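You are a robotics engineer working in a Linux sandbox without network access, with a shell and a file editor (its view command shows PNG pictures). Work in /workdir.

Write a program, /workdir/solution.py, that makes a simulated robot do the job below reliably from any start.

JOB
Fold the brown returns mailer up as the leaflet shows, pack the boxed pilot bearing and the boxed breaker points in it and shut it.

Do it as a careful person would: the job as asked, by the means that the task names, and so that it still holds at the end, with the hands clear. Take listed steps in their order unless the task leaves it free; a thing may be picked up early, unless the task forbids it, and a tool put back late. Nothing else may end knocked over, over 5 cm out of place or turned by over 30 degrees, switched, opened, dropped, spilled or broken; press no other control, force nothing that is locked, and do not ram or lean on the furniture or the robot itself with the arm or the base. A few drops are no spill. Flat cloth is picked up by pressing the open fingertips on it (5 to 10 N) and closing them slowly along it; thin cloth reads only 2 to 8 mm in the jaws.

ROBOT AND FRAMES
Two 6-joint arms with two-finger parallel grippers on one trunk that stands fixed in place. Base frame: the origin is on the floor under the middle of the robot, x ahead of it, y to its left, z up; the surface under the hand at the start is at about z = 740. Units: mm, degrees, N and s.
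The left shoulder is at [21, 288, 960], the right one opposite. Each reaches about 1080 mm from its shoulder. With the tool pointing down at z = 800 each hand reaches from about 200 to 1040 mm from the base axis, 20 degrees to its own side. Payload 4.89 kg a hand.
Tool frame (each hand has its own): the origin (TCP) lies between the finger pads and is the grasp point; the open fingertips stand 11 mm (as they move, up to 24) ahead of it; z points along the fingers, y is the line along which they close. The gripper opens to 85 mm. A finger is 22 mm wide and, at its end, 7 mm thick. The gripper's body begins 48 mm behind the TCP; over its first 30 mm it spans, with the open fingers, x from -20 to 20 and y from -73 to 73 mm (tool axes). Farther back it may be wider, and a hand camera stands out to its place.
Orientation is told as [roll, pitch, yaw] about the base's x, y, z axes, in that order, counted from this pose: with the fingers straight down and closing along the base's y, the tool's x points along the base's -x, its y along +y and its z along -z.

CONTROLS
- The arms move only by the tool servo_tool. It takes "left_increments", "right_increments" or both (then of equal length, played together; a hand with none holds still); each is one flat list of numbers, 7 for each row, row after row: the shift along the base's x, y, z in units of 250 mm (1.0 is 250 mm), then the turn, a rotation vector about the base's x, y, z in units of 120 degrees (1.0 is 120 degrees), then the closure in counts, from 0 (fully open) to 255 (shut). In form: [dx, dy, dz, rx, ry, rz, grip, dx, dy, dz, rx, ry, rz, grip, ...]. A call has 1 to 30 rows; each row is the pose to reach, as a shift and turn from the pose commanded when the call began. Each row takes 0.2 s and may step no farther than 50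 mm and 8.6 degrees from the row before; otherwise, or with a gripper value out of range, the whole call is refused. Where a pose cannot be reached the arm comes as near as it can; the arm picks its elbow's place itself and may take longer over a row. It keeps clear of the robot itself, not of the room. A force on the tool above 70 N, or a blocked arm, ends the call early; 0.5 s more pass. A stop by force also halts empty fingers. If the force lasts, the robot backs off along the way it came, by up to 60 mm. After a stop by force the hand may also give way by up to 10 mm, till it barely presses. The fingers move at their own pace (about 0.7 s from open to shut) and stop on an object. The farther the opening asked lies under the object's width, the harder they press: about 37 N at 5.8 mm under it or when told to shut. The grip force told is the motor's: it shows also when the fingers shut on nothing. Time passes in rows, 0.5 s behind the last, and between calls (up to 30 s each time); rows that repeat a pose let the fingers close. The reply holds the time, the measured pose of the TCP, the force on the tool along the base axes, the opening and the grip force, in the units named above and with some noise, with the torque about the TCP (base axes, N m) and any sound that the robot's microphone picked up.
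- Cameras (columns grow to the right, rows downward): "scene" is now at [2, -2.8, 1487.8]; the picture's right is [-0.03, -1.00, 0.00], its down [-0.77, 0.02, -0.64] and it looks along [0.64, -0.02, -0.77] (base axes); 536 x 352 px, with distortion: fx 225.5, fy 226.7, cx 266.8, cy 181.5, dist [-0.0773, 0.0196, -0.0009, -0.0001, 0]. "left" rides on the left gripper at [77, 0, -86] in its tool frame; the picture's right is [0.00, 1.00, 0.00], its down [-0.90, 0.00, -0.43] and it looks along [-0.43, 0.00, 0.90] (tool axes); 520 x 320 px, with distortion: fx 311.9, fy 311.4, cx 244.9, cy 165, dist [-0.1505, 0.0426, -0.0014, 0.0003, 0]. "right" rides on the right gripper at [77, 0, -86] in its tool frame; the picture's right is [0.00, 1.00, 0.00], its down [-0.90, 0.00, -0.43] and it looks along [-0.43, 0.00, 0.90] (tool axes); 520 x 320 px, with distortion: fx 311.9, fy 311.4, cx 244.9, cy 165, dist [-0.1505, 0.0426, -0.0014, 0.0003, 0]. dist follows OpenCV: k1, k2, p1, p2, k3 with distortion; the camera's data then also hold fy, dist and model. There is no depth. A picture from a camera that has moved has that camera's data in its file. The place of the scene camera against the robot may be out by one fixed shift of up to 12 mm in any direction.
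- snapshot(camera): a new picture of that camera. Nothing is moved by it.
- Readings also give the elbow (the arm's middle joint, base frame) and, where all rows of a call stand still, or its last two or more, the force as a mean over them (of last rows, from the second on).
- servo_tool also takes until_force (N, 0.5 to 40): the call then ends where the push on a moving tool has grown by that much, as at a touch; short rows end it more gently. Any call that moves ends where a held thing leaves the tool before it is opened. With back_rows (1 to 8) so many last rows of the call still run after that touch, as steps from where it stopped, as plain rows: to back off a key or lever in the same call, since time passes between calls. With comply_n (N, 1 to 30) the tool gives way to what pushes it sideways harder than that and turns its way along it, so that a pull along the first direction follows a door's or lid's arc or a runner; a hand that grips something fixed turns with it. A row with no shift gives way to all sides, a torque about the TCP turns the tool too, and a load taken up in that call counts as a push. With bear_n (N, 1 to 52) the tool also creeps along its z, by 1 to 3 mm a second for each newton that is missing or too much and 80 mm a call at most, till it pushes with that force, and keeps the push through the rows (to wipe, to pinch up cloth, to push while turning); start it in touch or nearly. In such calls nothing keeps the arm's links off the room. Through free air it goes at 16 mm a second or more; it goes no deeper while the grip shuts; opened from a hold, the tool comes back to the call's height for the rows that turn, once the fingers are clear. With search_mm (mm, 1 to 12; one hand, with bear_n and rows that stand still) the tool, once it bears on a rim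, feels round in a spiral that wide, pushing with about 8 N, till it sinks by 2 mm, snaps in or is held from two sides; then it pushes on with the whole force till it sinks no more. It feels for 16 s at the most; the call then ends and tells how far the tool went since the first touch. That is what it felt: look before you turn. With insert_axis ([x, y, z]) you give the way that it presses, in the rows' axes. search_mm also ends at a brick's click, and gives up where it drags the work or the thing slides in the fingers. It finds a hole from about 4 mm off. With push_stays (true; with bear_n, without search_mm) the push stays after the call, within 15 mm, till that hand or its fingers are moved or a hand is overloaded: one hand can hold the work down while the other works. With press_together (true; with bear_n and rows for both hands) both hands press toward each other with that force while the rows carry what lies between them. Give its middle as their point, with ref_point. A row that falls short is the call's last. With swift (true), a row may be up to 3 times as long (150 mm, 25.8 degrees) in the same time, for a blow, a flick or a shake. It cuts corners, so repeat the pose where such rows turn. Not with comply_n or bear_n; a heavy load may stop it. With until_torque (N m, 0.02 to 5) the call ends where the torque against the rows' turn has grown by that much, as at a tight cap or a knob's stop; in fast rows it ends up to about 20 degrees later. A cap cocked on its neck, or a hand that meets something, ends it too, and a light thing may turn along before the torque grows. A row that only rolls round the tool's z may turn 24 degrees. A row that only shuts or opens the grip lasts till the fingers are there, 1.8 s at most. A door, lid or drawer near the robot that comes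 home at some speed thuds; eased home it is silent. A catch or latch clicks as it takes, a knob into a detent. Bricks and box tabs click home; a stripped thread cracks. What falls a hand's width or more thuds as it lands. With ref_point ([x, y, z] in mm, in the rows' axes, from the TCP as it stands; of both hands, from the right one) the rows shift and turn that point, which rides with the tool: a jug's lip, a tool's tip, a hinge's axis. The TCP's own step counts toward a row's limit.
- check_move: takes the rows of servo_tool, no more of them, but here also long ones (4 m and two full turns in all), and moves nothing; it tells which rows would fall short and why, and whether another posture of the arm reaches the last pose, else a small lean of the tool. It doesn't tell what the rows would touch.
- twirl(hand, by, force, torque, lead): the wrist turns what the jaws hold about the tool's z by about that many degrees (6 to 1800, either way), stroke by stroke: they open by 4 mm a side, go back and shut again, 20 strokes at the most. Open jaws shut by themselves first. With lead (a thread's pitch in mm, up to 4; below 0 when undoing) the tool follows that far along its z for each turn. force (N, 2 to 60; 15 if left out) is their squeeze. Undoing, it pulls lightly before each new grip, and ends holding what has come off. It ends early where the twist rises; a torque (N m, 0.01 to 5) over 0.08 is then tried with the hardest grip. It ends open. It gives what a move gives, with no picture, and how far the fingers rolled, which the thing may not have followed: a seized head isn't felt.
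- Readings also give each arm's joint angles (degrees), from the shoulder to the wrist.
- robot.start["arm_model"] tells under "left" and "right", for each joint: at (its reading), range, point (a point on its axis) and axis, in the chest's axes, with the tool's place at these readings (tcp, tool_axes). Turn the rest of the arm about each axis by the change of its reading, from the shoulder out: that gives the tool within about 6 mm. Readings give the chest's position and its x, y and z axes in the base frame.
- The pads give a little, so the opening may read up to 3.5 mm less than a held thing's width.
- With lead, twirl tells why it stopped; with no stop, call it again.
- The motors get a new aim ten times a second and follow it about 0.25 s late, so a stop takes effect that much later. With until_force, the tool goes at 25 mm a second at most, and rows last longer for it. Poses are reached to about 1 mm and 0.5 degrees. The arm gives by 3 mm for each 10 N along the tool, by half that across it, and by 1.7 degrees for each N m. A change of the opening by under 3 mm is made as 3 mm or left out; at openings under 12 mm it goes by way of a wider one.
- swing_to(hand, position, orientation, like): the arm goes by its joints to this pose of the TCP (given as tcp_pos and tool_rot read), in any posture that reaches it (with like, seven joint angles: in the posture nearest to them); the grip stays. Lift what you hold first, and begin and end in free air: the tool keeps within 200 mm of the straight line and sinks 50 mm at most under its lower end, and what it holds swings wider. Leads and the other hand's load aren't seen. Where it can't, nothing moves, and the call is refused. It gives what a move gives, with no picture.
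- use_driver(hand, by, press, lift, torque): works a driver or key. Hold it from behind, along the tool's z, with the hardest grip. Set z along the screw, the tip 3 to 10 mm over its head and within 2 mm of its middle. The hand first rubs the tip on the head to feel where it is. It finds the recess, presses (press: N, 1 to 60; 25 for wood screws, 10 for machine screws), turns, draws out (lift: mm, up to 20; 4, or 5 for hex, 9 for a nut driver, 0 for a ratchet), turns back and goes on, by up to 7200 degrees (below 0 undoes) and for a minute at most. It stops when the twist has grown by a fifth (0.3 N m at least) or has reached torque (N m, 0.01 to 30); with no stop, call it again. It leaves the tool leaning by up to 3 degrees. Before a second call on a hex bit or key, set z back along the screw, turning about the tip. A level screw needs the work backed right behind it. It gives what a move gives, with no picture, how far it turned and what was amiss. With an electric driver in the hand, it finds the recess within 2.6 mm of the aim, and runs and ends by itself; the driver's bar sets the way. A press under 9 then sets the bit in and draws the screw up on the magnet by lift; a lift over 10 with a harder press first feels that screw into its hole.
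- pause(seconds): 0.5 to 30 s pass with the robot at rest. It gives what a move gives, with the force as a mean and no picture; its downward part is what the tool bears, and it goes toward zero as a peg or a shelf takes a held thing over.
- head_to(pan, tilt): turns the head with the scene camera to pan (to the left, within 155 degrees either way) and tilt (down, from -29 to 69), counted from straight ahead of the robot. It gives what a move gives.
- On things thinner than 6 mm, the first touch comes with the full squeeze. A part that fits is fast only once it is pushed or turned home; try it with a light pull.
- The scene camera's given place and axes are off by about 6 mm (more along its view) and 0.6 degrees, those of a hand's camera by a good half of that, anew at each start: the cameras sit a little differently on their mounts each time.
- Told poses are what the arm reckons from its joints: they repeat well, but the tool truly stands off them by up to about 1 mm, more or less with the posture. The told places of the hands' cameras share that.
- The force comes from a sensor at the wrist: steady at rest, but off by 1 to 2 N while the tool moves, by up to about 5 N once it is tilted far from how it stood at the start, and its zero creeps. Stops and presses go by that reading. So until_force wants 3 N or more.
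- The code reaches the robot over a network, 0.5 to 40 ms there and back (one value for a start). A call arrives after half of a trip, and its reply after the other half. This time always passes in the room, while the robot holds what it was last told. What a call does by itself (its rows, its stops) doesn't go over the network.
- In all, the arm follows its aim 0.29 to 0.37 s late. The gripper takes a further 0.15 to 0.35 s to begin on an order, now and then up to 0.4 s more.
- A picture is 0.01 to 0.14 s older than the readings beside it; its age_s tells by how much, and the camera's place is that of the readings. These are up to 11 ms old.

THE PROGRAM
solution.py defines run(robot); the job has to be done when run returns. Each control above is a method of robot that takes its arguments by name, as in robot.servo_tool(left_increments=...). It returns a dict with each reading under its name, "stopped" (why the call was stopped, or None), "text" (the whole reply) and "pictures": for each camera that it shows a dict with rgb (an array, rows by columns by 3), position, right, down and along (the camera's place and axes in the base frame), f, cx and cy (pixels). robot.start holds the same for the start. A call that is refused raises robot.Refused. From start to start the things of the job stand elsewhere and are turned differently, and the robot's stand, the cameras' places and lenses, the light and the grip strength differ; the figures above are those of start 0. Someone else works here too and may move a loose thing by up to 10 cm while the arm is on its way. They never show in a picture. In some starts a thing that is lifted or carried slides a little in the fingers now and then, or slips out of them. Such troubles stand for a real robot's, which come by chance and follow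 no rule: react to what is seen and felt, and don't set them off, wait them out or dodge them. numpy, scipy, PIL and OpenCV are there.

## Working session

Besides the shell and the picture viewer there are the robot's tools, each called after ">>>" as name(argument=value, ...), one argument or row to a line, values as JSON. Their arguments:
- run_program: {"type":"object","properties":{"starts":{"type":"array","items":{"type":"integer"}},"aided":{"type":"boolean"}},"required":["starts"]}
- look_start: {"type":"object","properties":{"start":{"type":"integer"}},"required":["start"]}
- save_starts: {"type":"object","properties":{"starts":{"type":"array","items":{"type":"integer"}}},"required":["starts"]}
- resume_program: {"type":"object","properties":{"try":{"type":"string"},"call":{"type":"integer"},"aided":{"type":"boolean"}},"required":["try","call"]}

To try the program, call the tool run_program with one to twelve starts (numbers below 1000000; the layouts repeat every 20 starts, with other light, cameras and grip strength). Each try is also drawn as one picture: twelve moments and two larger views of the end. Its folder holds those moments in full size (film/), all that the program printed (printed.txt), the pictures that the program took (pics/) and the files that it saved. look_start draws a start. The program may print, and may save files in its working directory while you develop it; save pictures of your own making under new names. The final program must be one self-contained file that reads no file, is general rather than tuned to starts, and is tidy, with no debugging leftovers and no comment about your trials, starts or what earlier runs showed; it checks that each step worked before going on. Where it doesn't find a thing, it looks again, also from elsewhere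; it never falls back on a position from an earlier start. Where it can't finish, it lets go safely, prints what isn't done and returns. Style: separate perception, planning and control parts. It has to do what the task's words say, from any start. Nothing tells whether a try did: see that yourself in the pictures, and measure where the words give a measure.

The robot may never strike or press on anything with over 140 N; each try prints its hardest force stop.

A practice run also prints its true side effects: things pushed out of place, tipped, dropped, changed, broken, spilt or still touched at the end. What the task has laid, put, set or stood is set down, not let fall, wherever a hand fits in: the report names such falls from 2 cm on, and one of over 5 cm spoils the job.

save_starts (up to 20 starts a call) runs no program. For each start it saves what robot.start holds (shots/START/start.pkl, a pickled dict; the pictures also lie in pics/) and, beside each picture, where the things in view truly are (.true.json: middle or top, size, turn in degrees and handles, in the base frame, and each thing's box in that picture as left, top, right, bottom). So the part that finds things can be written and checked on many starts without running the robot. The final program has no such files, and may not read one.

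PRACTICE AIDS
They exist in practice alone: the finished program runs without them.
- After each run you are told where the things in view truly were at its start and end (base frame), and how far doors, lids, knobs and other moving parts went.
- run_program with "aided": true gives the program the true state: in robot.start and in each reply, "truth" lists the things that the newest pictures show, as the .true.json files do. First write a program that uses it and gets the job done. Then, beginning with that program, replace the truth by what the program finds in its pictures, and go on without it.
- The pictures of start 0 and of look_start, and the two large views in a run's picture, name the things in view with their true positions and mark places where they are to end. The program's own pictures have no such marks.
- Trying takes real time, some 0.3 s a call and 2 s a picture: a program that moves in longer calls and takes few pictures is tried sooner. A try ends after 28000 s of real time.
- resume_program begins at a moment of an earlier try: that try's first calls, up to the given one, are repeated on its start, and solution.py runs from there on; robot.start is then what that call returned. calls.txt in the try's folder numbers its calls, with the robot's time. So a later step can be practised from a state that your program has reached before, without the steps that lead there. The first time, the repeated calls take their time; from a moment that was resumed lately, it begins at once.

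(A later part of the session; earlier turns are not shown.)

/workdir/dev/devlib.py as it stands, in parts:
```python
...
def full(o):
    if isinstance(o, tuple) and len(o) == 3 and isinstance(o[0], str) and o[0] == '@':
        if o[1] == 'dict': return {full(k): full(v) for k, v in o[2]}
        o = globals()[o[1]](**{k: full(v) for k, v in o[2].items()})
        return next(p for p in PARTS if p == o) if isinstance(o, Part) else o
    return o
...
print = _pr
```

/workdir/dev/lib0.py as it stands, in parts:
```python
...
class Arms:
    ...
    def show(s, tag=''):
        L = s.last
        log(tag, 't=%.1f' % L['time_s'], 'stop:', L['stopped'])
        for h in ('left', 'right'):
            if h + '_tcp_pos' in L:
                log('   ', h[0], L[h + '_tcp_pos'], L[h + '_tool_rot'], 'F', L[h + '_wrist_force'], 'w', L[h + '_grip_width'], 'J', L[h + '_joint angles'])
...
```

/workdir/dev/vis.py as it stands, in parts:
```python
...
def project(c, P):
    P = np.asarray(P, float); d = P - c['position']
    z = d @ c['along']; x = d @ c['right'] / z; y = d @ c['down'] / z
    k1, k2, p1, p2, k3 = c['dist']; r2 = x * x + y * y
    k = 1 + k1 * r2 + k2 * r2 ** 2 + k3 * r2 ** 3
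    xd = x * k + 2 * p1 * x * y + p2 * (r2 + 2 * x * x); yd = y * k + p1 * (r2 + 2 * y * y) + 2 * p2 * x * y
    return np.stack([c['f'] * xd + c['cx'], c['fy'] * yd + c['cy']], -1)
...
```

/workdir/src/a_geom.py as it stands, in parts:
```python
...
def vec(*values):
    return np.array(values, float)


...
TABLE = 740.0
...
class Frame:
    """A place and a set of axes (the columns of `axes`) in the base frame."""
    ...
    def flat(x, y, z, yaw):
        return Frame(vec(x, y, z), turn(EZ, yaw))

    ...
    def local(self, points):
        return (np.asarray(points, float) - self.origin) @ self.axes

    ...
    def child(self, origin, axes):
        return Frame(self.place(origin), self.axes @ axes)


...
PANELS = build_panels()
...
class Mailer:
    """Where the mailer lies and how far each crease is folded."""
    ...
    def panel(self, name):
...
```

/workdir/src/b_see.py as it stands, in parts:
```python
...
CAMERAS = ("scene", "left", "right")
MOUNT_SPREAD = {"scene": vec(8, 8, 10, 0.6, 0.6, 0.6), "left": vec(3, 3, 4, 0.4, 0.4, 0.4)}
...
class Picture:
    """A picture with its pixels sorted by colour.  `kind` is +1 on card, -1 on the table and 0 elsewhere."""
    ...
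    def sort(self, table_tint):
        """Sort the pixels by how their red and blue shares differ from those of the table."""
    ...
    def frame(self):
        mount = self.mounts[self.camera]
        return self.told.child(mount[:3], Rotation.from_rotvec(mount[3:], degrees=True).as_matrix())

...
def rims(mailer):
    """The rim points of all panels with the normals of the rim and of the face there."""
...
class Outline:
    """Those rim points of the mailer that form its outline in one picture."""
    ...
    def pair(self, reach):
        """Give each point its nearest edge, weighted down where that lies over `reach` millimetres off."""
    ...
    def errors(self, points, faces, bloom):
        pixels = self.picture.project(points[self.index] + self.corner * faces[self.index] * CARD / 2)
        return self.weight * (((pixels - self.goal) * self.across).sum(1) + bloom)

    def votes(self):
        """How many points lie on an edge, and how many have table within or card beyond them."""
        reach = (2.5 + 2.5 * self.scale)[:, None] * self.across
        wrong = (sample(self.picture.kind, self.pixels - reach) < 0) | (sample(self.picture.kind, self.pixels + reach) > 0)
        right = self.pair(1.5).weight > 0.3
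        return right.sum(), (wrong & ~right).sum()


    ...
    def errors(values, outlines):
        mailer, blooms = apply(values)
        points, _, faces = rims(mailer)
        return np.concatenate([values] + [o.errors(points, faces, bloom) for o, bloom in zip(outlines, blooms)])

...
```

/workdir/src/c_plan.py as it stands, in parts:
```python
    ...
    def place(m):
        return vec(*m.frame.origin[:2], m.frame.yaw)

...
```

```bash
cd /workdir && cat > dev/show.py <<'E'
# show.py RUN_DIR seenNN [out]: pictures with the fitted outline (green = on edge, red = wrong) and the colour classes
import sys, pickle, numpy as np, cv2, subprocess
sys.path.insert(0, '/workdir/src')
import a_geom, b_see
from b_see import *
b_see.log = lambda *a: print(*a)
def load(d, n):
    S = pickle.load(open('/workdir/runs/%s/seen%02d.pkl' % (d, n), 'rb'))
    mounts = {k: v.copy() for k, v in S['mounts'].items()}
    pics = [Picture(c, p, mounts).sort(S['tint']) for c, p in S['shots']]
    o, yaw, ang = S['mailer']
    t = S['true'].get('@brown returns mailer')
    return S, pics, Mailer(Frame.flat(*o, yaw), ang), Mailer(Frame.flat(*t['centre'][:2], TABLE, t['yaw'] + 90), ang) if t else None
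def draw(m, p, s=1.25):
    im = (255 * (p.rgb / 255) ** 0.7).astype('uint8'); k = np.zeros_like(im); k[p.kind > 0] = (200, 150, 90); k[p.kind < 0] = (30, 110, 60)
    o = Outline(m, p).pair(1.5); out = []
    for a in (im, k):
        a = cv2.resize(a, None, fx=s, fy=s, interpolation=cv2.INTER_LINEAR)
        for px, w in zip(o.pixels, o.weight): cv2.circle(a, tuple(((px + .5) * s).astype(int)), 1, (0, 255, 255) if w > .3 else (255, 0, 0), -1)
        out.append(a[:int(320 * s), :int(520 * s)])
    return np.hstack(out)
if __name__ == '__main__':
    S, pics, m, t = load(sys.argv[1], int(sys.argv[2]))
    idx = [int(a) for a in sys.argv[3:]] or range(len(pics))
    cv2.imwrite('/tmp/show.png', np.vstack([draw(m, pics[i]) for i in idx])[..., ::-1])
E
python3 dev/show.py 054_start102 1 0 2 3
```

```text
(no output)
```

View /tmp/show.png

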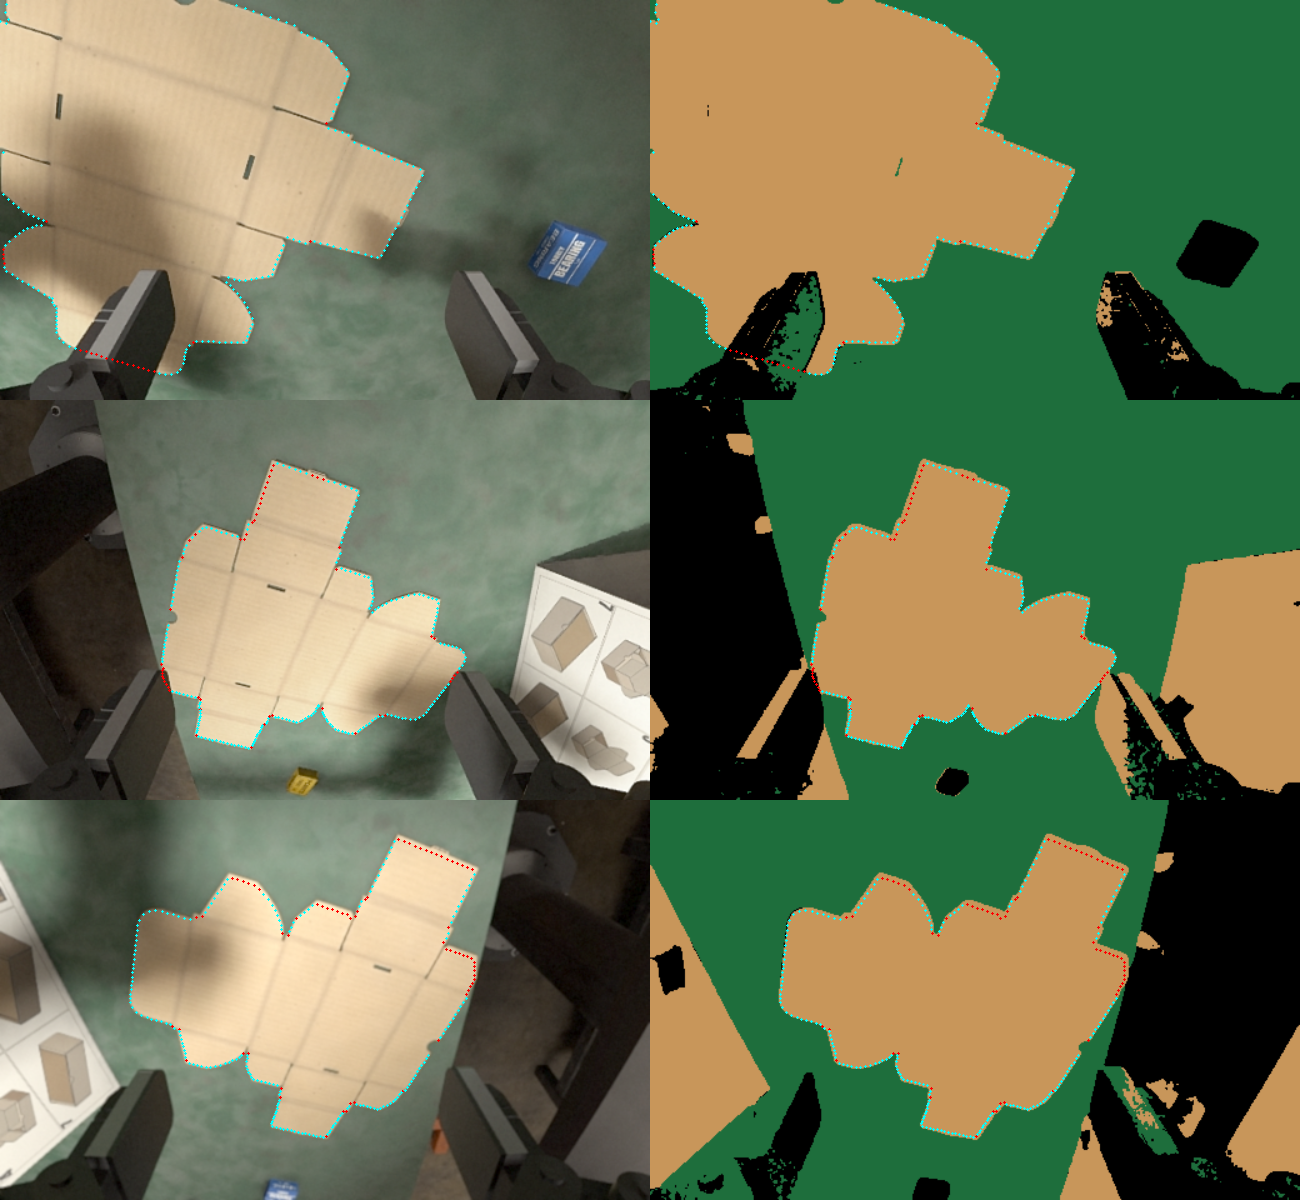

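```bash
cd /workdir && cat > /tmp/q.py <<'E'
import sys; sys.path.insert(0,'/workdir/dev')
from show import *
np.set_printoptions(precision=2, suppress=True, linewidth=160)
for run in ('054_start102','054_start101'):
  S, pics, m, t = load(run, 1)
  for (c,p),P in zip(S['shots'],pics):
    print(c, {k:(np.round(v,3).tolist() if not isinstance(v,str) else v) for k,v in p.items() if k not in('rgb','right','down','model')})
  # each picture alone against truth
  for P in pics:
    P.mounts={k:np.zeros(6) for k in CAMERAS}
    def errs(v, o, pts, faces):
        P.mounts[P.camera][:]=v[:6]; return np.r_[o.errors(pts,faces,v[6]), v[:6]/MOUNT_SPREAD[P.camera]*0.3]
    v=np.zeros(7); pts,_,faces=rims(t)
    for reach in (14,10,7,5,3,2,1.5):
        o=Outline(t,P).pair(reach); r=least_squares(errs,v,args=(o,pts,faces)); v=r.x; P.mounts[P.camera][:]=v[:6]
    print(P.camera, v, 'rms', np.sqrt((r.fun**2).mean()).round(2), Outline(t,P).votes())
E
python3 /tmp/q.py; head -9 runs/054_start102/calls.txt
```

```text
left {'position': [431.7, 92.1, 1048.1], 'along': [0.421, -0.002, -0.907], 'f': 311.9, 'cx': 244.9, 'cy': 165.0, 'fy': 311.4, 'dist': [-0.15, 0.043, -0.001, 0.0, 0.0], 'age_s': 0.041}
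right {'position': [430.6, -189.3, 1048.5], 'along': [0.424, 0.001, -0.906], 'f': 311.9, 'cx': 244.9, 'cy': 165.0, 'fy': 311.4, 'dist': [-0.15, 0.043, -0.001, 0.0, 0.0], 'age_s': 0.036}
left {'position': [575.5, 273.1, 1134.3], 'along': [-0.003, -0.545, -0.838], 'f': 311.9, 'cx': 244.9, 'cy': 165.0, 'fy': 311.4, 'dist': [-0.15, 0.043, -0.001, 0.0, 0.0], 'age_s': 0.017}
right {'position': [575.0, -321.2, 1133.9], 'along': [-0.004, 0.546, -0.838], 'f': 311.9, 'cx': 244.9, 'cy': 165.0, 'fy': 311.4, 'dist': [-0.15, 0.043, -0.001, 0.0, 0.0], 'age_s': 0.032}
scene {'position': [-0.9, 1.1, 1484.1], 'along': [0.604, 0.008, -0.797], 'f': 263.1, 'cx': 266.8, 'cy': 181.5, 'fy': 264.5, 'dist': [-0.077, 0.02, -0.001, -0.0, 0.0], 'age_s': 0.024}
left [-5.61 -2.19  6.16 -0.28  0.13 -0.18  0.11] rms 0.58 (np.int64(167), np.int64(13))
right [ 4.38 -2.52  2.69 -0.42 -0.14  0.4   0.19] rms 0.47 (np.int64(167), np.int64(14))
left [-1.91 -0.1   8.36 -0.33  0.11 -0.14  0.25] rms 0.43 (np.int64(237), np.int64(12))
right [ 1.64  0.9   4.74 -0.21  0.11  0.36  0.36] rms 0.43 (np.int64(244), np.int64(10))
scene [-9.11  8.26  9.29  0.68  1.22 -0.09  0.2 ] rms 0.2 (np.int64(211), np.int64(20))
left {'position': [519.3, 166.0, 1047.9], 'along': [0.422, 0.003, -0.907], 'f': 311.9, 'cx': 244.9, 'cy': 165.0, 'fy': 311.4, 'dist': [-0.15, 0.043, -0.001, 0.0, 0.0], 'age_s': 0.111}
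right {'position': [517.2, -115.4, 1048.4], 'along': [0.42, 0.004, -0.908], 'f': 311.9, 'cx': 244.9, 'cy': 165.0, 'fy': 311.4, 'dist': [-0.15, 0.043, -0.001, 0.0, 0.0], 'age_s': 0.105}
left {'position': [662.2, 309.8, 1134.0], 'along': [0.004, -0.545, -0.838], 'f': 311.9, 'cx': 244.9, 'cy': 165.0, 'fy': 311.4, 'dist': [-0.15, 0.043, -0.001, 0.0, 0.0], 'age_s': 0.086}
right {'position': [660.1, -283.8, 1134.6], 'along': [-0.0, 0.545, -0.839], 'f': 311.9, 'cx': 244.9, 'cy': 165.0, 'fy': 311.4, 'dist': [-0.15, 0.043, -0.001, 0.0, 0.0], 'age_s': 0.09}
scene {'position': [0.4, 1.5, 1485.8], 'along': [0.619, 0.011, -0.785], 'f': 225.4, 'cx': 266.8, 'cy': 181.5, 'fy': 226.6, 'dist': [-0.077, 0.02, -0.001, -0.0, 0.0], 'age_s': 0.083}
left [-6.6  -2.7  -3.56 -0.24  0.37  0.96 -0.1 ] rms 0.47 (np.int64(141), np.int64(1))
right [ 6.18 -4.71 -0.2  -0.51 -0.54  0.52  0.18] rms 0.56 (np.int64(176), np.int64(3))
left [ 0.52  0.21  0.58 -0.35 -0.41  0.8   0.07] rms 0.42 (np.int64(256), np.int64(6))
right [ 5.79 -0.38  1.93 -0.28 -0.29  0.45  0.22] rms 0.39 (np.int64(227), np.int64(9))
scene [ 0.58 11.56 11.1  -0.09 -0.54  0.79  0.11] rms 0.16 (np.int64(210), np.int64(15))
1 0.0 s snapshot
2 4.2 s servo_tool
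3 4.2 s snapshot
4 4.2 s snapshot
5 7.7 s servo_tool
6 7.7 s snapshot
7 7.8 s snapshot
8 7.8 s snapshot
9 11.1 s servo_tool
```

```bash
cd /workdir && grep -h mounts runs/*/log.txt | cut -c1-200; python3 - <<'E'
import json,glob
for i in range(20):
    f=glob.glob('shots/%d/pics/*scene.true.json'%i)[0]; T=json.load(open(f))
    T=T if isinstance(T,list) else T.get('things',T)
    print(i,[(t['name'][-10:],t.get('size')) for t in T if t['name'] in('brown returns mailer','brown returns mailer left inner wall','boxed pilot bearing','boxed breaker points')])
E
```

```text
      mounts {'scene': [1.0, 7.2, 19.2, 0.9, 0.0, 0.4], 'left': [1.7, 1.3, -1.9, 0.1, 0.1, 0.0], 'right': [3.1, -2.1, -4.8, 0.4, 0.3, -0.1]}
      mounts {'scene': [2.8, -1.3, 15.8, 0.1, 0.7, 0.4], 'left': [-1.7, -1.0, -6.5, 0.1, 0.1, 0.1], 'right': [1.1, 1.1, 6.2, 0.1, -0.2, 0.2]}
      mounts {'scene': [5.3, -0.1, 9.7, -0.3, 0.1, -0.1], 'left': [-0.3, 0.4, 4.1, 0.0, 0.1, -0.4], 'right': [-1.9, -1.1, 1.0, 0.1, 0.2, -0.2]}
      mounts {'scene': [-0.3, 6.9, 9.8, -0.3, -0.5, 0.6], 'left': [-5.0, -4.7, -2.0, -0.8, 0.4, 0.8], 'right': [5.0, -2.4, 1.2, -0.5, -0.4, 0.3]}
      mounts {'scene': [-2.8, 5.6, 8.1, 0.5, 0.7, -0.2], 'left': [-5.5, -3.6, 5.7, -0.5, 0.4, -0.3], 'right': [6.3, -3.1, 2.5, -0.6, -0.3, -0.1]}
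0 [('rns mailer', [176.0, 103.0, 3.0]), ('ot bearing', [52.0, 52.0, 19.0]), ('ker points', [56.0, 36.0, 18.0]), ('inner wall', None)]
1 [('rns mailer', [176.0, 103.0, 3.0]), ('ot bearing', [52.0, 52.0, 19.0]), ('ker points', [56.0, 36.0, 18.0]), ('inner wall', None)]
2 [('rns mailer', [176.0, 103.0, 3.0]), ('ot bearing', [52.0, 52.0, 19.0]), ('ker points', [56.0, 36.0, 18.0]), ('inner wall', None)]
3 [('rns mailer', [176.0, 103.0, 3.0]), ('ot bearing', [52.0, 52.0, 19.0]), ('ker points', [56.0, 36.0, 18.0]), ('inner wall', None)]
4 [('rns mailer', [176.0, 103.0, 3.0]), ('ot bearing', [52.0, 52.0, 19.0]), ('ker points', [56.0, 36.0, 18.0]), ('inner wall', None)]
5 [('rns mailer', [176.0, 103.0, 3.0]), ('ot bearing', [52.0, 52.0, 19.0]), ('ker points', [56.0, 36.0, 18.0]), ('inner wall', None)]
6 [('rns mailer', [176.0, 103.0, 3.0]), ('ot bearing', [52.0, 52.0, 19.0]), ('ker points', [56.0, 36.0, 18.0]), ('inner wall', None)]
7 [('rns mailer', [176.0, 103.0, 3.0]), ('ot bearing', [52.0, 52.0, 19.0]), ('ker points', [56.0, 36.0, 18.0]), ('inner wall', None)]
8 [('rns mailer', [176.0, 103.0, 3.0]), ('ot bearing', [52.0, 52.0, 19.0]), ('ker points', [56.0, 36.0, 18.0]), ('inner wall', None)]
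9 [('rns mailer', [176.0, 103.0, 3.0]), ('ot bearing', [52.0, 52.0, 19.0]), ('ker points', [56.0, 36.0, 18.0]), ('inner wall', None)]
10 [('rns mailer', [176.0, 103.0, 3.0]), ('ot bearing', [52.0, 52.0, 19.0]), ('ker points', [56.0, 36.0, 18.0]), ('inner wall', None)]
11 [('rns mailer', [176.0, 103.0, 3.0]), ('ot bearing', [52.0, 52.0, 19.0]), ('ker points', [56.0, 36.0, 18.0]), ('inner wall', None)]
12 [('rns mailer', [176.0, 103.0, 3.0]), ('ot bearing', [52.0, 52.0, 19.0]), ('ker points', [56.0, 36.0, 18.0]), ('inner wall', None)]
13 [('rns mailer', [176.0, 103.0, 3.0]), ('ot bearing', [52.0, 52.0, 19.0]), ('ker points', [56.0, 36.0, 18.0]), ('inner wall', None)]
14 [('rns mailer', [176.0, 103.0, 3.0]), ('ot bearing', [52.0, 52.0, 19.0]), ('ker points', [56.0, 36.0, 18.0]), ('inner wall', None)]
15 [('rns mailer', [176.0, 103.0, 3.0]), ('ot bearing', [52.0, 52.0, 19.0]), ('ker points', [56.0, 36.0, 18.0]), ('inner wall', None)]
16 [('rns mailer', [176.0, 103.0, 3.0]), ('ot bearing', [52.0, 52.0, 19.0]), ('ker points', [56.0, 36.0, 18.0]), ('inner wall', None)]
17 [('rns mailer', [176.0, 103.0, 3.0]), ('ot bearing', [52.0, 52.0, 19.0]), ('ker points', [56.0, 36.0, 18.0]), ('inner wall', None)]
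18 [('rns mailer', [176.0, 103.0, 3.0]), ('ot bearing', [52.0, 52.0, 19.0]), ('ker points', [56.0, 36.0, 18.0]), ('inner wall', None)]
19 [('rns mailer', [176.0, 103.0, 3.0]), ('ot bearing', [52.0, 52.0, 19.0]), ('ker points', [56.0, 36.0, 18.0]), ('inner wall', None)]
```

```bash
cd /workdir && cat > /tmp/q.py <<'E'
import sys; sys.path.insert(0,'/workdir/dev')
from show import *
np.set_printoptions(precision=2, suppress=True, linewidth=160)
for run in ('050_start9','050_start10','054_start102','054_start101'):
  S, pics, m, t = load(run, 1)
  print(run, 'votes as calibrated', [tuple(map(int,Outline(m,P).votes())) for P in pics])
  for P in pics[:4]:
    base=S['mounts'][P.camera].copy(); P.mounts={k:v.copy() for k,v in S['mounts'].items()}
    def errs(v, o, pts, faces):
        P.mounts[P.camera][:]=base+v[:6]; return np.r_[o.errors(pts,faces,v[6]), v[:6]/MOUNT_SPREAD[P.camera]*0.3]
    v=np.zeros(7); pts,_,faces=rims(m)
    for reach in (7,5,3,2,1.5):
        o=Outline(m,P).pair(reach); r=least_squares(errs,v,args=(o,pts,faces)); v=r.x; P.mounts[P.camera][:]=base+v[:6]
    print('  ',P.camera, v, 'rms', np.sqrt((r.fun**2).mean()).round(2), tuple(map(int,Outline(m,P).votes())))
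E
python3 /tmp/q.py; diff <(sed -n '/^def survey_poses/,/^def /p' runs/050_start9/solution.py) <(sed -n '/^def survey_poses/,/^def /p' solution.py); diff runs/050_start9/solution.py runs/054_start102/solution.py | head -120
```

```text
050_start9 votes as calibrated [(142, 5), (168, 7), (216, 6), (213, 9), (188, 36)]
   left [ 2.14 -1.72  1.56 -0.38 -0.28 -0.11  0.08] rms 0.49 (143, 7)
   right [ 1.09 -0.15 -2.31 -0.06 -0.28 -0.12  0.21] rms 0.5 (168, 7)
   left [-4.61  0.17  0.83  0.04  0.52  0.12 -0.01] rms 0.37 (220, 5)
   right [-3.22 -1.82  0.1  -0.19  0.45 -0.06  0.01] rms 0.42 (218, 5)
050_start10 votes as calibrated [(145, 9), (171, 5), (216, 35), (233, 8), (196, 34)]
   left [ 0.68 -2.59 -0.2  -0.45 -0.06 -0.04  0.3 ] rms 0.47 (145, 15)
   right [ 0.94 -0.02 -1.51 -0.02 -0.21 -0.08  0.16] rms 0.49 (171, 5)
   left [-4.1   0.08  0.46  0.03  0.45  0.05  0.09] rms 0.33 (217, 34)
   right [-2.79 -1.22  0.03 -0.13  0.38 -0.01  0.05] rms 0.48 (232, 10)
054_start102 votes as calibrated [(166, 9), (162, 13), (219, 17), (200, 35), (212, 19)]
   left [ 0.66  0.8   0.2   0.2  -0.19 -0.07  0.11] rms 0.58 (167, 13)
   right [-0.91  0.9   0.37  0.21  0.22  0.27  0.18] rms 0.47 (167, 14)
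   left [ 2.16  2.27  1.99  0.16 -0.18 -0.01  0.25] rms 0.43 (237, 12)
   right [-5.38  4.97  3.05  0.39  0.49  0.24  0.36] rms 0.43 (244, 9)
054_start101 votes as calibrated [(135, 2), (175, 4), (244, 8), (224, 9), (210, 18)]
   left [-1.64  3.05 -0.94  0.53  0.09  0.   -0.1 ] rms 0.47 (141, 1)
   right [ 1.33 -0.5  -0.55 -0.01 -0.12  0.08  0.18] rms 0.55 (176, 3)
   left [ 6.25  4.4   2.3   0.43 -0.66 -0.16  0.08] rms 0.42 (256, 5)
   right [-1.68  2.33  1.05  0.22  0.15  0.01  0.22] rms 0.39 (227, 8)
7c7
< def watch_pose(mailer, hand, bearing=FRONT_CORNER):
---
> def peek_pose(mailer, hand):
213a214,217
>     def outside(self, point):
>         """How far a point lies beyond the walls, seen from above; below 0 within them."""
>         return float((np.abs(self.frame.local(point)[:2]) - (HALF_DEPTH, HALF_WIDTH)).max())
> 
331c335,339
<         return self
---
> 
>     def keep_to(self, table):
>         """Trust the colour of card only in front of the table top: the floor and the leaflet look much the same."""
>         x, y, _ = np.moveaxis(self.on_level(np.dstack(np.indices(self.kind.shape)[::-1]), TABLE), -1, 0)
>         self.kind[(self.kind > 0) & ((x < table.front + 10) | (x > table.back) | (np.abs(y) > 560))] = 0
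355,356c363,364
<     def on_level(self, pixel, height):
<         """The point at this height that is seen at `pixel`."""
---
>     def on_level(self, pixels, height):
>         """The points at this height that are seen at `pixels`."""
358,359c366,369
<         ray = self.frame.axes @ vec(*cv2.undistortPoints(vec(*pixel)[None, None], lens, self.lens).ravel(), 1)
<         return self.frame.origin + ray * (height - self.frame.origin[2]) / ray[2]
---
>         flat = cv2.undistortPoints(np.reshape(pixels, (-1, 1, 2)).astype(float), lens, self.lens)[:, 0]
>         rays = np.insert(flat, 2, 1.0, axis=1) @ self.frame.axes.T
>         points = self.frame.origin + rays * (height - self.frame.origin[2]) / np.minimum(rays[:, 2:], -0.01)
>         return points.reshape(*np.shape(pixels)[:-1], 3)
612c622
<         self.robot, self.hands = robot, hands
---
>         self.robot, self.hands, self.table = robot, hands, None
623c633,637
<             pictures.append(picture.hide_fingers(self.hands.measured(camera)) if camera in SIDES else picture)
---
>             if camera in SIDES:
>                 picture.hide_fingers(self.hands.measured(camera))
>             if self.table:
>                 picture.keep_to(self.table)
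>             pictures.append(picture)
652a667,671
> def peek_pose(mailer, hand):
>     """Looking into the open box from above."""
>     return view_pose(mailer.frame.at(0, 0, 20), mailer.frame.axes @ vec(-cosd(30), SIDES[hand] * sind(30), 0), 12, 350)
> 
> 
808c827
<     swing = end * np.interp(angle, (-40, 30, 130), (30, 5, -18))
---
>     swing = np.interp(angle, (-40, 30, 140), (30, 5, -30) if wall == "back" else (-30, -5, 20))
834c853
<     return tip_pose(mailer.frame.at(0, s * (HALF_WIDTH + y), z), axes, opening, y=-s * opening / 2)
---
>     return tip_pose(mailer.frame.at(-5, s * (HALF_WIDTH + y), z), axes, opening, y=-s * opening / 2)
938,943c957,972
< def lid_path(mailer, hand):
<     """Poses that take the ridge between the jaws, steer the tuck flap behind the front wall and press the lid home."""
<     course = [(-14, 58, -30, 85, 25), (15, 58, -30, 85, 25), (32, 58, -30, 85, 25), (34, 58, -22, 70), (40, 76, -10, 62)]
<     course += [(46, 96, 4, 57), (51, 107, 13, 50), (58, 108, 20, 44), (68, 106, 27, 38), (72, 100, 24, 60, 28)]
<     course += [(80, 95, 12, 60, 28), (88, 90, 5, 60, 28), (93, 90, 5, 60, 28), (96, 90, 5, 60, 28)]
<     return [ridge_pose(mailer, hand, *values) for values in course]
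---
> @dataclass(frozen=True)
> class LidPath:
>     """Taking the ridge between the jaws, steering the tuck flap behind the front wall and pressing the lid home."""
> 
>     catch: list
>     steer: list
>     home: list
> 
> 
> def lid_path(mailer, hand, extra=0.0):
>     """`extra` folds the tuck flap farther in while it passes the rim."""
>     catch = [(-14, 58, -30, 85, 25), (15, 58, -30, 85, 25), (32, 58, -30, 85, 25), (34, 58, -22, 70), (39, 80, -10, 62)]
>     steer = [(44, 102, 4, 55), (49, 116, 13, 47), (54, 118, 18, 43), (59, 118, 22, 40), (65, 114, 26, 36)]
>     steer = [(lid, tuck + extra, lean, opening - extra / 3) for lid, tuck, lean, opening in steer]
>     home = [(70, 100, 24, 60, 28), (80, 95, 12, 60, 28), (88, 90, 5, 60, 28), (93, 90, 5, 60, 28), (96, 90, 5, 60, 28)]
>     return LidPath(*[[ridge_pose(mailer, hand, *values) for values in course] for course in (catch, steer, home)])
1060,1063c1089,1093
<         for hand in SIDES if stopped else astray:
<             self.aim[hand] = self.measured(hand).opened(self.pose[hand].opening)
<             if hand in moving:
<                 self.pose[hand] = self.aim[hand]
---
>         for hand in SIDES:
>             if stopped or f"{hand} hand out of reach" in self.reading["text"]:
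>                 self.aim[hand] = self.measured(hand).opened(self.pose[hand].opening)
>                 if hand in moving:
>                     self.pose[hand] = self.aim[hand]
1086c1116
<         return not self.go(hand, self.pose[hand].moved(shift), step=3.0, until_force=force)
---
>         return not self.go(hand, self.pose[hand].moved(shift), step=5.0, until_force=force)
1277a1308
>         self.eyes.table = None
1292c1323
<         self.table = map_table(scene[0], self.mailer)
---
>         self.table = self.eyes.table = map_table(scene[0], self.mailer)
1426c1457
<             hands.go(side, *push[1:], step=14)
---
>             hands.go(side, *push[1:], step=14, settle=6)
1434c1465
<         self.note({"back": 89})
---
>         self.note({"back": 92})
1508c1539,1553
<         hands.move({hand: [watch_pose(self.mailer, hand)] for hand in SIDES})
---
>         self.watch("left", "right")
>         self.boxes[part] = self.find(part)
>         if self.mailer.outside(self.boxes[part].frame.origin) > 0:
>             hand = self.put_in(part)
>         else:
>             hand = "left"
>             st(self, 'TROUBLE found inside')  # dev
>         hands.go(hand, peek_pose(self.mailer, hand), settle=1)
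>         box = self.seek(part, self.look(hand)[::-1])
>         expect(box and self.mailer.outside(box.frame.origin) < -15, f"the {part.name} is not in the box")
>         self.boxes[part] = box
```

```bash
cd /workdir && cat > /tmp/q.py <<'E'
import sys; sys.path.insert(0,'/workdir/dev')
from show import *
np.set_printoptions(precision=2, suppress=True, linewidth=180)
for run in ('050_start9','050_start10','054_start102','054_start101'):
  print(run)
  for mode in ('plain','focal','focal+k1','scale'):
    S, pics, m, t = load(run, 1); pics=pics[:4]
    f0=pics[0].focal.copy(); l0=pics[0].lens.copy()
    def app(v):
        for i,c in enumerate(('left','right')):
            pics[0].mounts[c][:]=v[3+6*i:9+6*i]*MOUNT_SPREAD[c]
            for P in pics:
                if P.camera==c:
                    P.focal=f0*(1+0.01*v[19+i]*(mode.startswith('focal'))); P.lens=l0+vec(0.01*v[21+i]*(mode=='focal+k1'),0,0,0,0)
        mm=Mailer(Frame.flat(*(m.frame.origin+vec(v[0]*10,v[1]*10,0)),m.frame.yaw+v[2]*5))
        pts,_,faces=rims(mm)
        if mode=='scale': pts=mm.frame.place(mm.frame.local(pts)*[1+0.01*v[19],1+0.01*v[20],1])
        return mm,pts,faces
    def errs(v,os):
        mm,pts,faces=app(v); return np.concatenate([v]+[o.errors(pts,faces,0.3*v[15+i]) for i,o in enumerate(os)])
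    v=np.zeros(23); v[3:9]=S['mounts']['left']/MOUNT_SPREAD['left']; v[9:15]=S['mounts']['right']/MOUNT_SPREAD['left']
    for reach in (7,5,4,3,3):
        os=[Outline(app(v)[0],P).pair(reach) for P in pics]; r=least_squares(errs,v,args=(os,)); v=r.x
    mm=app(v)[0]
    print('  %-9s cost %.0f'%(mode,2*r.cost),'err',(mm.frame.origin-t.frame.origin)[:2],'L',pics[0].mounts['left'],'R',pics[0].mounts['right'],'x',v[19:])
E
python3 /tmp/q.py
```

```text
050_start9
  plain     cost 298 err [-2.16 -0.51] L [ 0.28 -0.2   5.17 -0.04  0.06 -0.57] R [-2.7  -1.15  0.89  0.09  0.28 -0.32] x [0. 0. 0. 0.]
  focal     cost 289 err [-2.15 -0.32] L [ 0.68  0.79  9.53  0.11  0.01 -0.46] R [-2.85 -2.55 -3.25 -0.1   0.31 -0.22] x [-1.12  1.12  0.    0.  ]
  focal+k1  cost 278 err [-2.17 -0.31] L [ 1.05  0.81  8.42  0.12 -0.05 -0.51] R [-3.5  -1.98 -4.38 -0.03  0.41 -0.23] x [-1.16  1.17  0.61  0.41]
  scale     cost 232 err [-2.34 -0.95] L [-0.71  0.15  6.76 -0.    0.14 -0.59] R [-1.44 -2.21  2.98 -0.04  0.24 -0.43] x [-0.76 -0.11  0.    0.  ]
050_start10
  plain     cost 282 err [-1.45 -1.43] L [-1.28 -1.44 -5.96  0.01  0.03  0.02] R [ 0.47  0.81  6.14  0.07 -0.06  0.07] x [0. 0. 0. 0.]
  focal     cost 270 err [-1.48 -1.27] L [-0.88 -0.44 -1.65  0.16 -0.01  0.11] R [ 0.28 -0.31  2.13 -0.09 -0.03  0.14] x [-1.07  1.09  0.    0.  ]
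  focal+k1  cost 267 err [-1.56 -1.34] L [-0.84 -0.77 -2.33  0.13 -0.03  0.06] R [-0.21  0.05  1.48 -0.04  0.05  0.12] x [-1.08  1.1   0.35  0.28]
  scale     cost 229 err [-1.69 -1.74] L [-1.95 -1.68 -4.46 -0.02  0.07 -0.02] R [ 1.17 -0.13  8.08 -0.04 -0.04 -0.04] x [-0.69 -0.1   0.    0.  ]
054_start102
  plain     cost 506 err [-0.43  0.34] L [-6.8  -6.29  5.38 -0.85  0.56 -0.46] R [ 4.75 -2.8   2.91 -0.66 -0.14 -0.17] x [0. 0. 0. 0.]
  focal     cost 495 err [-0.61  0.39] L [-6.61 -7.13  1.65 -0.97  0.51 -0.44] R [ 4.94 -3.72 -1.8  -0.79 -0.15 -0.17] x [1.04 1.29 0.   0.  ]
  focal+k1  cost 419 err [-0.31  0.35] L [-6.74 -6.58  3.41 -0.96  0.59 -0.26] R [ 5.24 -4.    4.26 -0.83 -0.25  0.03] x [ 1.36  0.39 -1.89 -1.3 ]
  scale     cost 195 err [-0.09  0.73] L [-2.53 -1.88 -0.54 -0.31  0.28 -0.42] R [ 0.23 -0.77 -2.91 -0.44  0.16  0.06] x [1.85 1.98 0.   0.  ]
054_start101
  plain     cost 365 err [1.51 0.51] L [-4.54 -5.   -1.9  -0.84  0.29  0.85] R [ 5.29 -3.54  0.93 -0.66 -0.38  0.34] x [0. 0. 0. 0.]
  focal     cost 363 err [1.43 0.55] L [-4.25 -5.28 -4.53 -0.88  0.24  0.84] R [ 5.32 -4.01 -1.46 -0.73 -0.37  0.34] x [0.69 0.64 0.   0.  ]
  focal+k1  cost 333 err [1.66 0.79] L [-4.23 -5.41 -2.79 -0.88  0.29  0.74] R [ 6.06 -3.69 -0.36 -0.74 -0.49  0.24] x [ 0.71  0.88 -1.5  -1.15]
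  scale     cost 184 err [1.41 0.66] L [-0.15 -2.31 -7.16 -0.46 -0.07  0.81] R [ 2.74 -0.96 -3.47 -0.35 -0.22  0.35] x [1.34 1.73 0.   0.  ]
```

>>> save_starts(
  starts=[101,102,103,104,105,106,107,108,109,110,221,341,1001,5002],
)

```text
shots/101: start.pkl, pics/000_scene.true.json, pics/000_right.true.json, pics/000_left.true.json
shots/102: start.pkl, pics/000_scene.true.json, pics/000_right.true.json, pics/000_left.true.json
shots/103: start.pkl, pics/000_scene.true.json, pics/000_right.true.json, pics/000_left.true.json
shots/104: start.pkl, pics/000_scene.true.json, pics/000_right.true.json, pics/000_left.true.json
shots/105: start.pkl, pics/000_scene.true.json, pics/000_right.true.json, pics/000_left.true.json
shots/106: start.pkl, pics/000_scene.true.json, pics/000_right.true.json, pics/000_left.true.json
shots/107: start.pkl, pics/000_scene.true.json, pics/000_right.true.json, pics/000_left.true.json
shots/108: start.pkl, pics/000_scene.true.json, pics/000_right.true.json, pics/000_left.true.json
shots/109: start.pkl, pics/000_scene.true.json, pics/000_right.true.json, pics/000_left.true.json
shots/110: start.pkl, pics/000_scene.true.json, pics/000_right.true.json, pics/000_left.true.json
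shots/221: start.pkl, pics/000_scene.true.json, pics/000_right.true.json, pics/000_left.true.json
shots/341: start.pkl, pics/000_scene.true.json, pics/000_right.true.json, pics/000_left.true.json
shots/1001: start.pkl, pics/000_scene.true.json, pics/000_right.true.json, pics/000_left.true.json
shots/5002: start.pkl, pics/000_scene.true.json, pics/000_right.true.json, pics/000_left.true.json
```

```bash
cd /workdir && python3 - <<'E'
import json,glob,os,numpy as np
for i in sorted(map(int,os.listdir('shots'))):
    T={}
    for f in glob.glob('shots/%d/pics/*.true.json'%i):
        t=json.load(open(f)); t=t if isinstance(t,list) else t.get('things',t)
        T.update({x['name'].replace('brown returns mailer','m'):x for x in t})
    c=lambda n: np.array(T[n].get('centre') or T[n].get('middle'))[:2] if n in T else np.full(2,np.nan)
    d=lambda a,b: np.linalg.norm(c(a)-c(b))
    print(i,T['m']['size'],T['boxed pilot bearing']['size'],T['boxed breaker points']['size'],'inner %.1f %.1f tuck %.1f front %.1f'%(d('m','m left inner wall'),d('m','m right inner wall'),d('m','m tuck flap'),d('m','m front wall')))
E
```

```text
0 [176.0, 103.0, 3.0] [52.0, 52.0, 19.0] [56.0, 36.0, 18.0] inner 189.3 188.3 tuck nan front 83.2
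1 [176.0, 103.0, 3.0] [52.0, 52.0, 19.0] [56.0, 36.0, 18.0] inner 188.9 189.4 tuck nan front 82.9
2 [176.0, 103.0, 3.0] [52.0, 52.0, 19.0] [56.0, 36.0, 18.0] inner 189.1 188.2 tuck 241.9 front nan
3 [176.0, 103.0, 3.0] [52.0, 52.0, 19.0] [56.0, 36.0, 18.0] inner 188.2 189.2 tuck nan front 82.6
4 [176.0, 103.0, 3.0] [52.0, 52.0, 19.0] [56.0, 36.0, 18.0] inner 188.3 189.6 tuck nan front 82.3
5 [176.0, 103.0, 3.0] [52.0, 52.0, 19.0] [56.0, 36.0, 18.0] inner 188.7 189.0 tuck 242.5 front nan
6 [176.0, 103.0, 3.0] [52.0, 52.0, 19.0] [56.0, 36.0, 18.0] inner 189.4 188.5 tuck 243.0 front nan
7 [176.0, 103.0, 3.0] [52.0, 52.0, 19.0] [56.0, 36.0, 18.0] inner 189.1 187.9 tuck nan front nan
8 [176.0, 103.0, 3.0] [52.0, 52.0, 19.0] [56.0, 36.0, 18.0] inner 189.2 188.3 tuck nan front 83.0
9 [176.0, 103.0, 3.0] [52.0, 52.0, 19.0] [56.0, 36.0, 18.0] inner 188.6 nan tuck 241.6 front 83.2
10 [176.0, 103.0, 3.0] [52.0, 52.0, 19.0] [56.0, 36.0, 18.0] inner 188.4 189.1 tuck nan front 83.1
11 [176.0, 103.0, 3.0] [52.0, 52.0, 19.0] [56.0, 36.0, 18.0] inner 189.1 nan tuck 242.4 front 82.5
12 [176.0, 103.0, 3.0] [52.0, 52.0, 19.0] [56.0, 36.0, 18.0] inner 188.7 189.0 tuck nan front 83.4
13 [176.0, 103.0, 3.0] [52.0, 52.0, 19.0] [56.0, 36.0, 18.0] inner 188.7 188.7 tuck 242.0 front nan
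14 [176.0, 103.0, 3.0] [52.0, 52.0, 19.0] [56.0, 36.0, 18.0] inner 189.4 188.5 tuck nan front nan
15 [176.0, 103.0, 3.0] [52.0, 52.0, 19.0] [56.0, 36.0, 18.0] inner 188.6 189.6 tuck nan front nan
16 [176.0, 103.0, 3.0] [52.0, 52.0, 19.0] [56.0, 36.0, 18.0] inner 189.2 189.2 tuck 242.3 front nan
17 [176.0, 103.0, 3.0] [52.0, 52.0, 19.0] [56.0, 36.0, 18.0] inner 188.2 189.2 tuck nan front 83.1
18 [176.0, 103.0, 3.0] [52.0, 52.0, 19.0] [56.0, 36.0, 18.0] inner 189.3 189.3 tuck nan front 81.8
19 [176.0, 103.0, 3.0] [52.0, 52.0, 19.0] [56.0, 36.0, 18.0] inner 189.6 188.6 tuck nan front 83.2
101 [176.0, 103.0, 3.0] [52.0, 52.0, 19.0] [56.0, 36.0, 18.0] inner 188.9 189.4 tuck 242.2 front 82.9
102 [176.0, 103.0, 3.0] [52.0, 52.0, 19.0] [56.0, 36.0, 18.0] inner 189.1 188.2 tuck 241.9 front 83.5
103 [176.0, 103.0, 3.0] [52.0, 52.0, 19.0] [56.0, 36.0, 18.0] inner 188.2 189.2 tuck nan front 82.6
104 [176.0, 103.0, 3.0] [52.0, 52.0, 19.0] [56.0, 36.0, 18.0] inner 188.3 189.6 tuck nan front nan
105 [176.0, 103.0, 3.0] [52.0, 52.0, 19.0] [56.0, 36.0, 18.0] inner 188.7 189.0 tuck nan front nan
106 [176.0, 103.0, 3.0] [52.0, 52.0, 19.0] [56.0, 36.0, 18.0] inner 189.4 188.5 tuck nan front 82.2
107 [176.0, 103.0, 3.0] [52.0, 52.0, 19.0] [56.0, 36.0, 18.0] inner 189.1 187.9 tuck nan front 82.6
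108 [176.0, 103.0, 3.0] [52.0, 52.0, 19.0] [56.0, 36.0, 18.0] inner 189.2 188.3 tuck nan front 83.0
109 [176.0, 103.0, 3.0] [52.0, 52.0, 19.0] [56.0, 36.0, 18.0] inner 188.6 nan tuck 241.6 front 83.2
110 [176.0, 103.0, 3.0] [52.0, 52.0, 19.0] [56.0, 36.0, 18.0] inner 188.4 189.1 tuck 241.8 front 83.1
221 [176.0, 103.0, 3.0] [52.0, 52.0, 19.0] [56.0, 36.0, 18.0] inner 188.9 189.4 tuck nan front 82.9
341 [176.0, 103.0, 3.0] [52.0, 52.0, 19.0] [56.0, 36.0, 18.0] inner 188.9 189.4 tuck nan front 82.9
1001 [176.0, 103.0, 3.0] [52.0, 52.0, 19.0] [56.0, 36.0, 18.0] inner 188.9 189.4 tuck 242.2 front 82.4
5002 [176.0, 103.0, 3.0] [52.0, 52.0, 19.0] [56.0, 36.0, 18.0] inner 189.1 188.2 tuck nan front nan
```

```bash
cd /workdir && cat > /tmp/q.py <<'E'
import sys; sys.path.insert(0,'/workdir/dev')
from show import *
np.set_printoptions(precision=2, suppress=True, linewidth=200)
for run in ('050_start9','054_start102','054_start101'):
  print(run)
  for mode in ('h','lens','scale','bloom','perview'):
    S, pics, m, t = load(run, 1); pics=pics[:4]
    f0=pics[0].focal.copy(); l0=pics[0].lens.copy(); c0=pics[0].centre.copy(); told=[P.told for P in pics]
    def app(v):
        x=v[19:]
        for i,c in enumerate(('left','right')):
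            pics[0].mounts[c][:]=v[3+6*i:9+6*i]*MOUNT_SPREAD[c]
            for P in pics:
                if P.camera==c and mode=='lens':
                    y=x[6*i:6*i+6]; P.focal=f0*(1+0.03*y[0]+0.01*y[1]*vec(1,-1)); P.lens=l0+vec(0.03*y[2],0.03*y[3],0,0,0); P.centre=c0+5*y[4:6]
        if mode=='perview':
            for i,P in enumerate(pics): P.told=told[i].child(x[3*i:3*i+3]*3,np.eye(3))
        mm=Mailer(Frame.flat(*(m.frame.origin+vec(v[0]*10,v[1]*10,10*x[0]*(mode=='h'))),m.frame.yaw+v[2]*5))
        pts,_,faces=rims(mm)
        if mode=='scale': pts=mm.frame.place(mm.frame.local(pts)*[1+0.02*x[0],1+0.02*x[1],1])
        return mm,pts,faces
    def errs(v,os):
        mm,pts,faces=app(v); return np.concatenate([v]+[o.errors(pts,faces,(2 if mode=='bloom' else 0.3)*v[15+i]) for i,o in enumerate(os)])
    v=np.zeros(31); v[3:9]=S['mounts']['left']/MOUNT_SPREAD['left']; v[9:15]=S['mounts']['right']/MOUNT_SPREAD['left']
    for reach in (7,5,4,3,3):
        os=[Outline(app(v)[0],P).pair(reach) for P in pics]; r=least_squares(errs,v,args=(os,)); v=r.x
    mm=app(v)[0]
    print('  %-7s cost %.0f'%(mode,2*r.cost),'err',(mm.frame.origin-t.frame.origin)[:2],'L',pics[0].mounts['left'],'R',pics[0].mounts['right'],'\n        bloom',v[15:19],'x',v[19:])
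E
python3 /tmp/q.py
```

```text
050_start9
  h       cost 273 err [-1.65 -0.51] L [ 0.16  3.56 -2.38 -0.11  0.12 -0.59] R [-2.58  2.7  -6.93  0.02  0.23 -0.39] 
        bloom [-0.09  0.2   0.36  0.52] x [0.84 0.   0.   0.   0.   0.   0.   0.   0.   0.   0.   0.  ]
  lens    cost 248 err [-1.7  -0.65] L [-0.2   3.06  7.18 -0.23  0.01 -0.47] R [-5.    0.73 -3.72 -0.45 -0.28 -0.17] 
        bloom [0.06 0.68 0.47 0.1 ] x [-0.22  0.14 -0.54  0.72 -0.15  0.63  0.24  0.34  0.21 -0.29 -0.94  0.87]
  scale   cost 232 err [-2.34 -0.96] L [-0.72  0.16  6.78 -0.    0.14 -0.59] R [-1.43 -2.2   3.   -0.04  0.23 -0.43] 
        bloom [-0.14 -0.65  0.35  0.36] x [-0.39 -0.06  0.    0.    0.    0.    0.    0.    0.    0.    0.    0.  ]
  bloom   cost 298 err [-2.17 -0.5 ] L [ 0.25 -0.24  5.23 -0.04  0.06 -0.57] R [-2.69 -1.16  0.88  0.09  0.28 -0.32] 
        bloom [-0.06 -0.01  0.01  0.02] x [0. 0. 0. 0. 0. 0. 0. 0. 0. 0. 0. 0.]
  perview cost 246 err [-1.39 -0.02] L [ 1.42 -0.28  4.21 -0.2  -0.13  0.09] R [ 0.31 -1.79 -0.19 -0.02 -0.17  0.24] 
        bloom [0.39 0.84 0.21 0.23] x [ 0.09  0.42  0.37 -0.31 -0.4  -0.37  0.38 -0.51  0.42  0.42 -0.2   0.33]
054_start102
  h       cost 436 err [-1.37  0.54] L [ -5.73 -12.68  21.83  -0.49   0.37  -0.37] R [  4.17 -10.79  19.37  -0.46  -0.01   0.06] 
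        bloom [0.67 1.01 1.79 2.1 ] x [-1.85  0.    0.    0.    0.    0.    0.    0.    0.    0.    0.    0.  ]
  lens    cost 337 err [-1.09  0.61] L [ -6.73 -10.67  -0.94  -0.28   0.29  -0.16] R [ 4.55 -9.51 -0.39 -0.81 -0.41  0.19] 
        bloom [0.54 1.19 0.68 1.57] x [ 1.07 -0.62 -1.62  1.46 -0.26 -1.38  0.71 -0.52 -0.84  0.32 -0.36 -0.8 ]
  scale   cost 187 err [-0.07  0.75] L [-2.43 -1.71 -0.77 -0.29  0.27 -0.42] R [ 0.   -0.7  -3.11 -0.43  0.17  0.07] 
        bloom [0.34 0.93 0.22 0.71] x [0.97 1.02 0.   0.   0.   0.   0.   0.   0.   0.   0.   0.  ]
  bloom   cost 481 err [-0.46  0.34] L [-6.64 -6.39  5.11 -0.86  0.55 -0.45] R [ 4.39 -2.87  2.62 -0.67 -0.1  -0.15] 
        bloom [0.17 0.22 0.44 0.43] x [0. 0. 0. 0. 0. 0. 0. 0. 0. 0. 0. 0.]
  perview cost 304 err [0.67 0.89] L [-1.9  -0.62  5.71 -0.26  0.11 -0.21] R [ 1.84 -0.22  3.69 -0.35  0.06  0.35] 
        bloom [0.15 0.76 0.8  1.24] x [-0.87 -0.33  0.34  0.8  -0.34  0.02  0.24  0.12  0.73 -0.18  0.26  0.67]
054_start101
  h       cost 313 err [0.78 0.64] L [ -3.6  -10.57  10.91  -0.56   0.12   0.71] R [ 5.12 -8.93 14.08 -0.42 -0.29  0.28] 
        bloom [0.79 0.81 1.05 1.23] x [-1.47  0.    0.    0.    0.    0.    0.    0.    0.    0.    0.    0.  ]
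  lens    cost 279 err [0.9  0.56] L [-3.59 -9.95 -6.43 -0.75  0.41  0.63] R [ 5.8  -7.34 -2.88 -0.37 -0.35  0.16] 
        bloom [0.81 0.58 0.73 0.81] x [ 0.68 -0.45 -0.76  0.28  0.29 -0.79  0.67 -0.46 -1.2   1.23  0.05 -0.91]
  scale   cost 178 err [1.4  0.64] L [-0.01 -2.23 -7.34 -0.45 -0.08  0.8 ] R [ 2.67 -0.87 -3.66 -0.34 -0.22  0.34] 
        bloom [ 0.19  0.43 -0.07 -0.02] x [0.7  0.89 0.   0.   0.   0.   0.   0.   0.   0.   0.   0.  ]
  bloom   cost 356 err [1.49 0.52] L [-4.22 -5.08 -2.07 -0.85  0.26  0.83] R [ 5.22 -3.57  0.7  -0.67 -0.38  0.34] 
        bloom [0.22 0.18 0.26 0.31] x [0. 0. 0. 0. 0. 0. 0. 0. 0. 0. 0. 0.]
  perview cost 239 err [3.09 0.04] L [-1.79 -1.15 -0.86 -0.38  0.14  0.25] R [ 1.36  0.13  2.11 -0.33 -0.02 -0.12] 
        bloom [0.55 0.5  0.27 0.61] x [-0.67 -0.48 -0.46  0.82  0.09  0.13  0.08  0.1   0.3  -0.37 -0.05  0.27]
```

```bash
cd /workdir && cat > /tmp/q2.py <<'E'
import sys; sys.path.insert(0,'/workdir/dev')
from show import *
import vis
out=[]
for run in ('050_start9','054_start102'):
    S, pics, m, t = load(run, 1); row=[]
    for P in pics[:2]:
        P.mounts={k:np.zeros(6) for k in CAMERAS}
        s=1 if P.camera=='left' else -1
        X,Y=np.meshgrid(np.arange(-130,150,1/2.2),s*np.arange(40,240,1/2.2))
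        uv=P.project(m.frame.place(np.stack([X,Y,X*0+3],-1))).astype('float32')
        im=cv2.remap(P.rgb,uv[...,0],uv[...,1],cv2.INTER_CUBIC).clip(0,255).astype('uint8').copy()
        flat=Mailer(Frame.flat(0,0,0,0))
        for n,pn in PANELS.items():
            q=flat.panel(n).place(np.insert(pn.outline,2,0,axis=1))
            px=np.c_[(q[:,0]+130)*2.2,(s*q[:,1]-40)*2.2]
            cv2.polylines(im,[(px*8).astype(np.int32)],True,(255,0,0),1,cv2.LINE_AA,3)
        row.append(im)
    out.append(np.hstack(row))
cv2.imwrite('/tmp/show.png',np.vstack(out)[...,::-1])
E
python3 /tmp/q2.py
```

```text
(no output)
```

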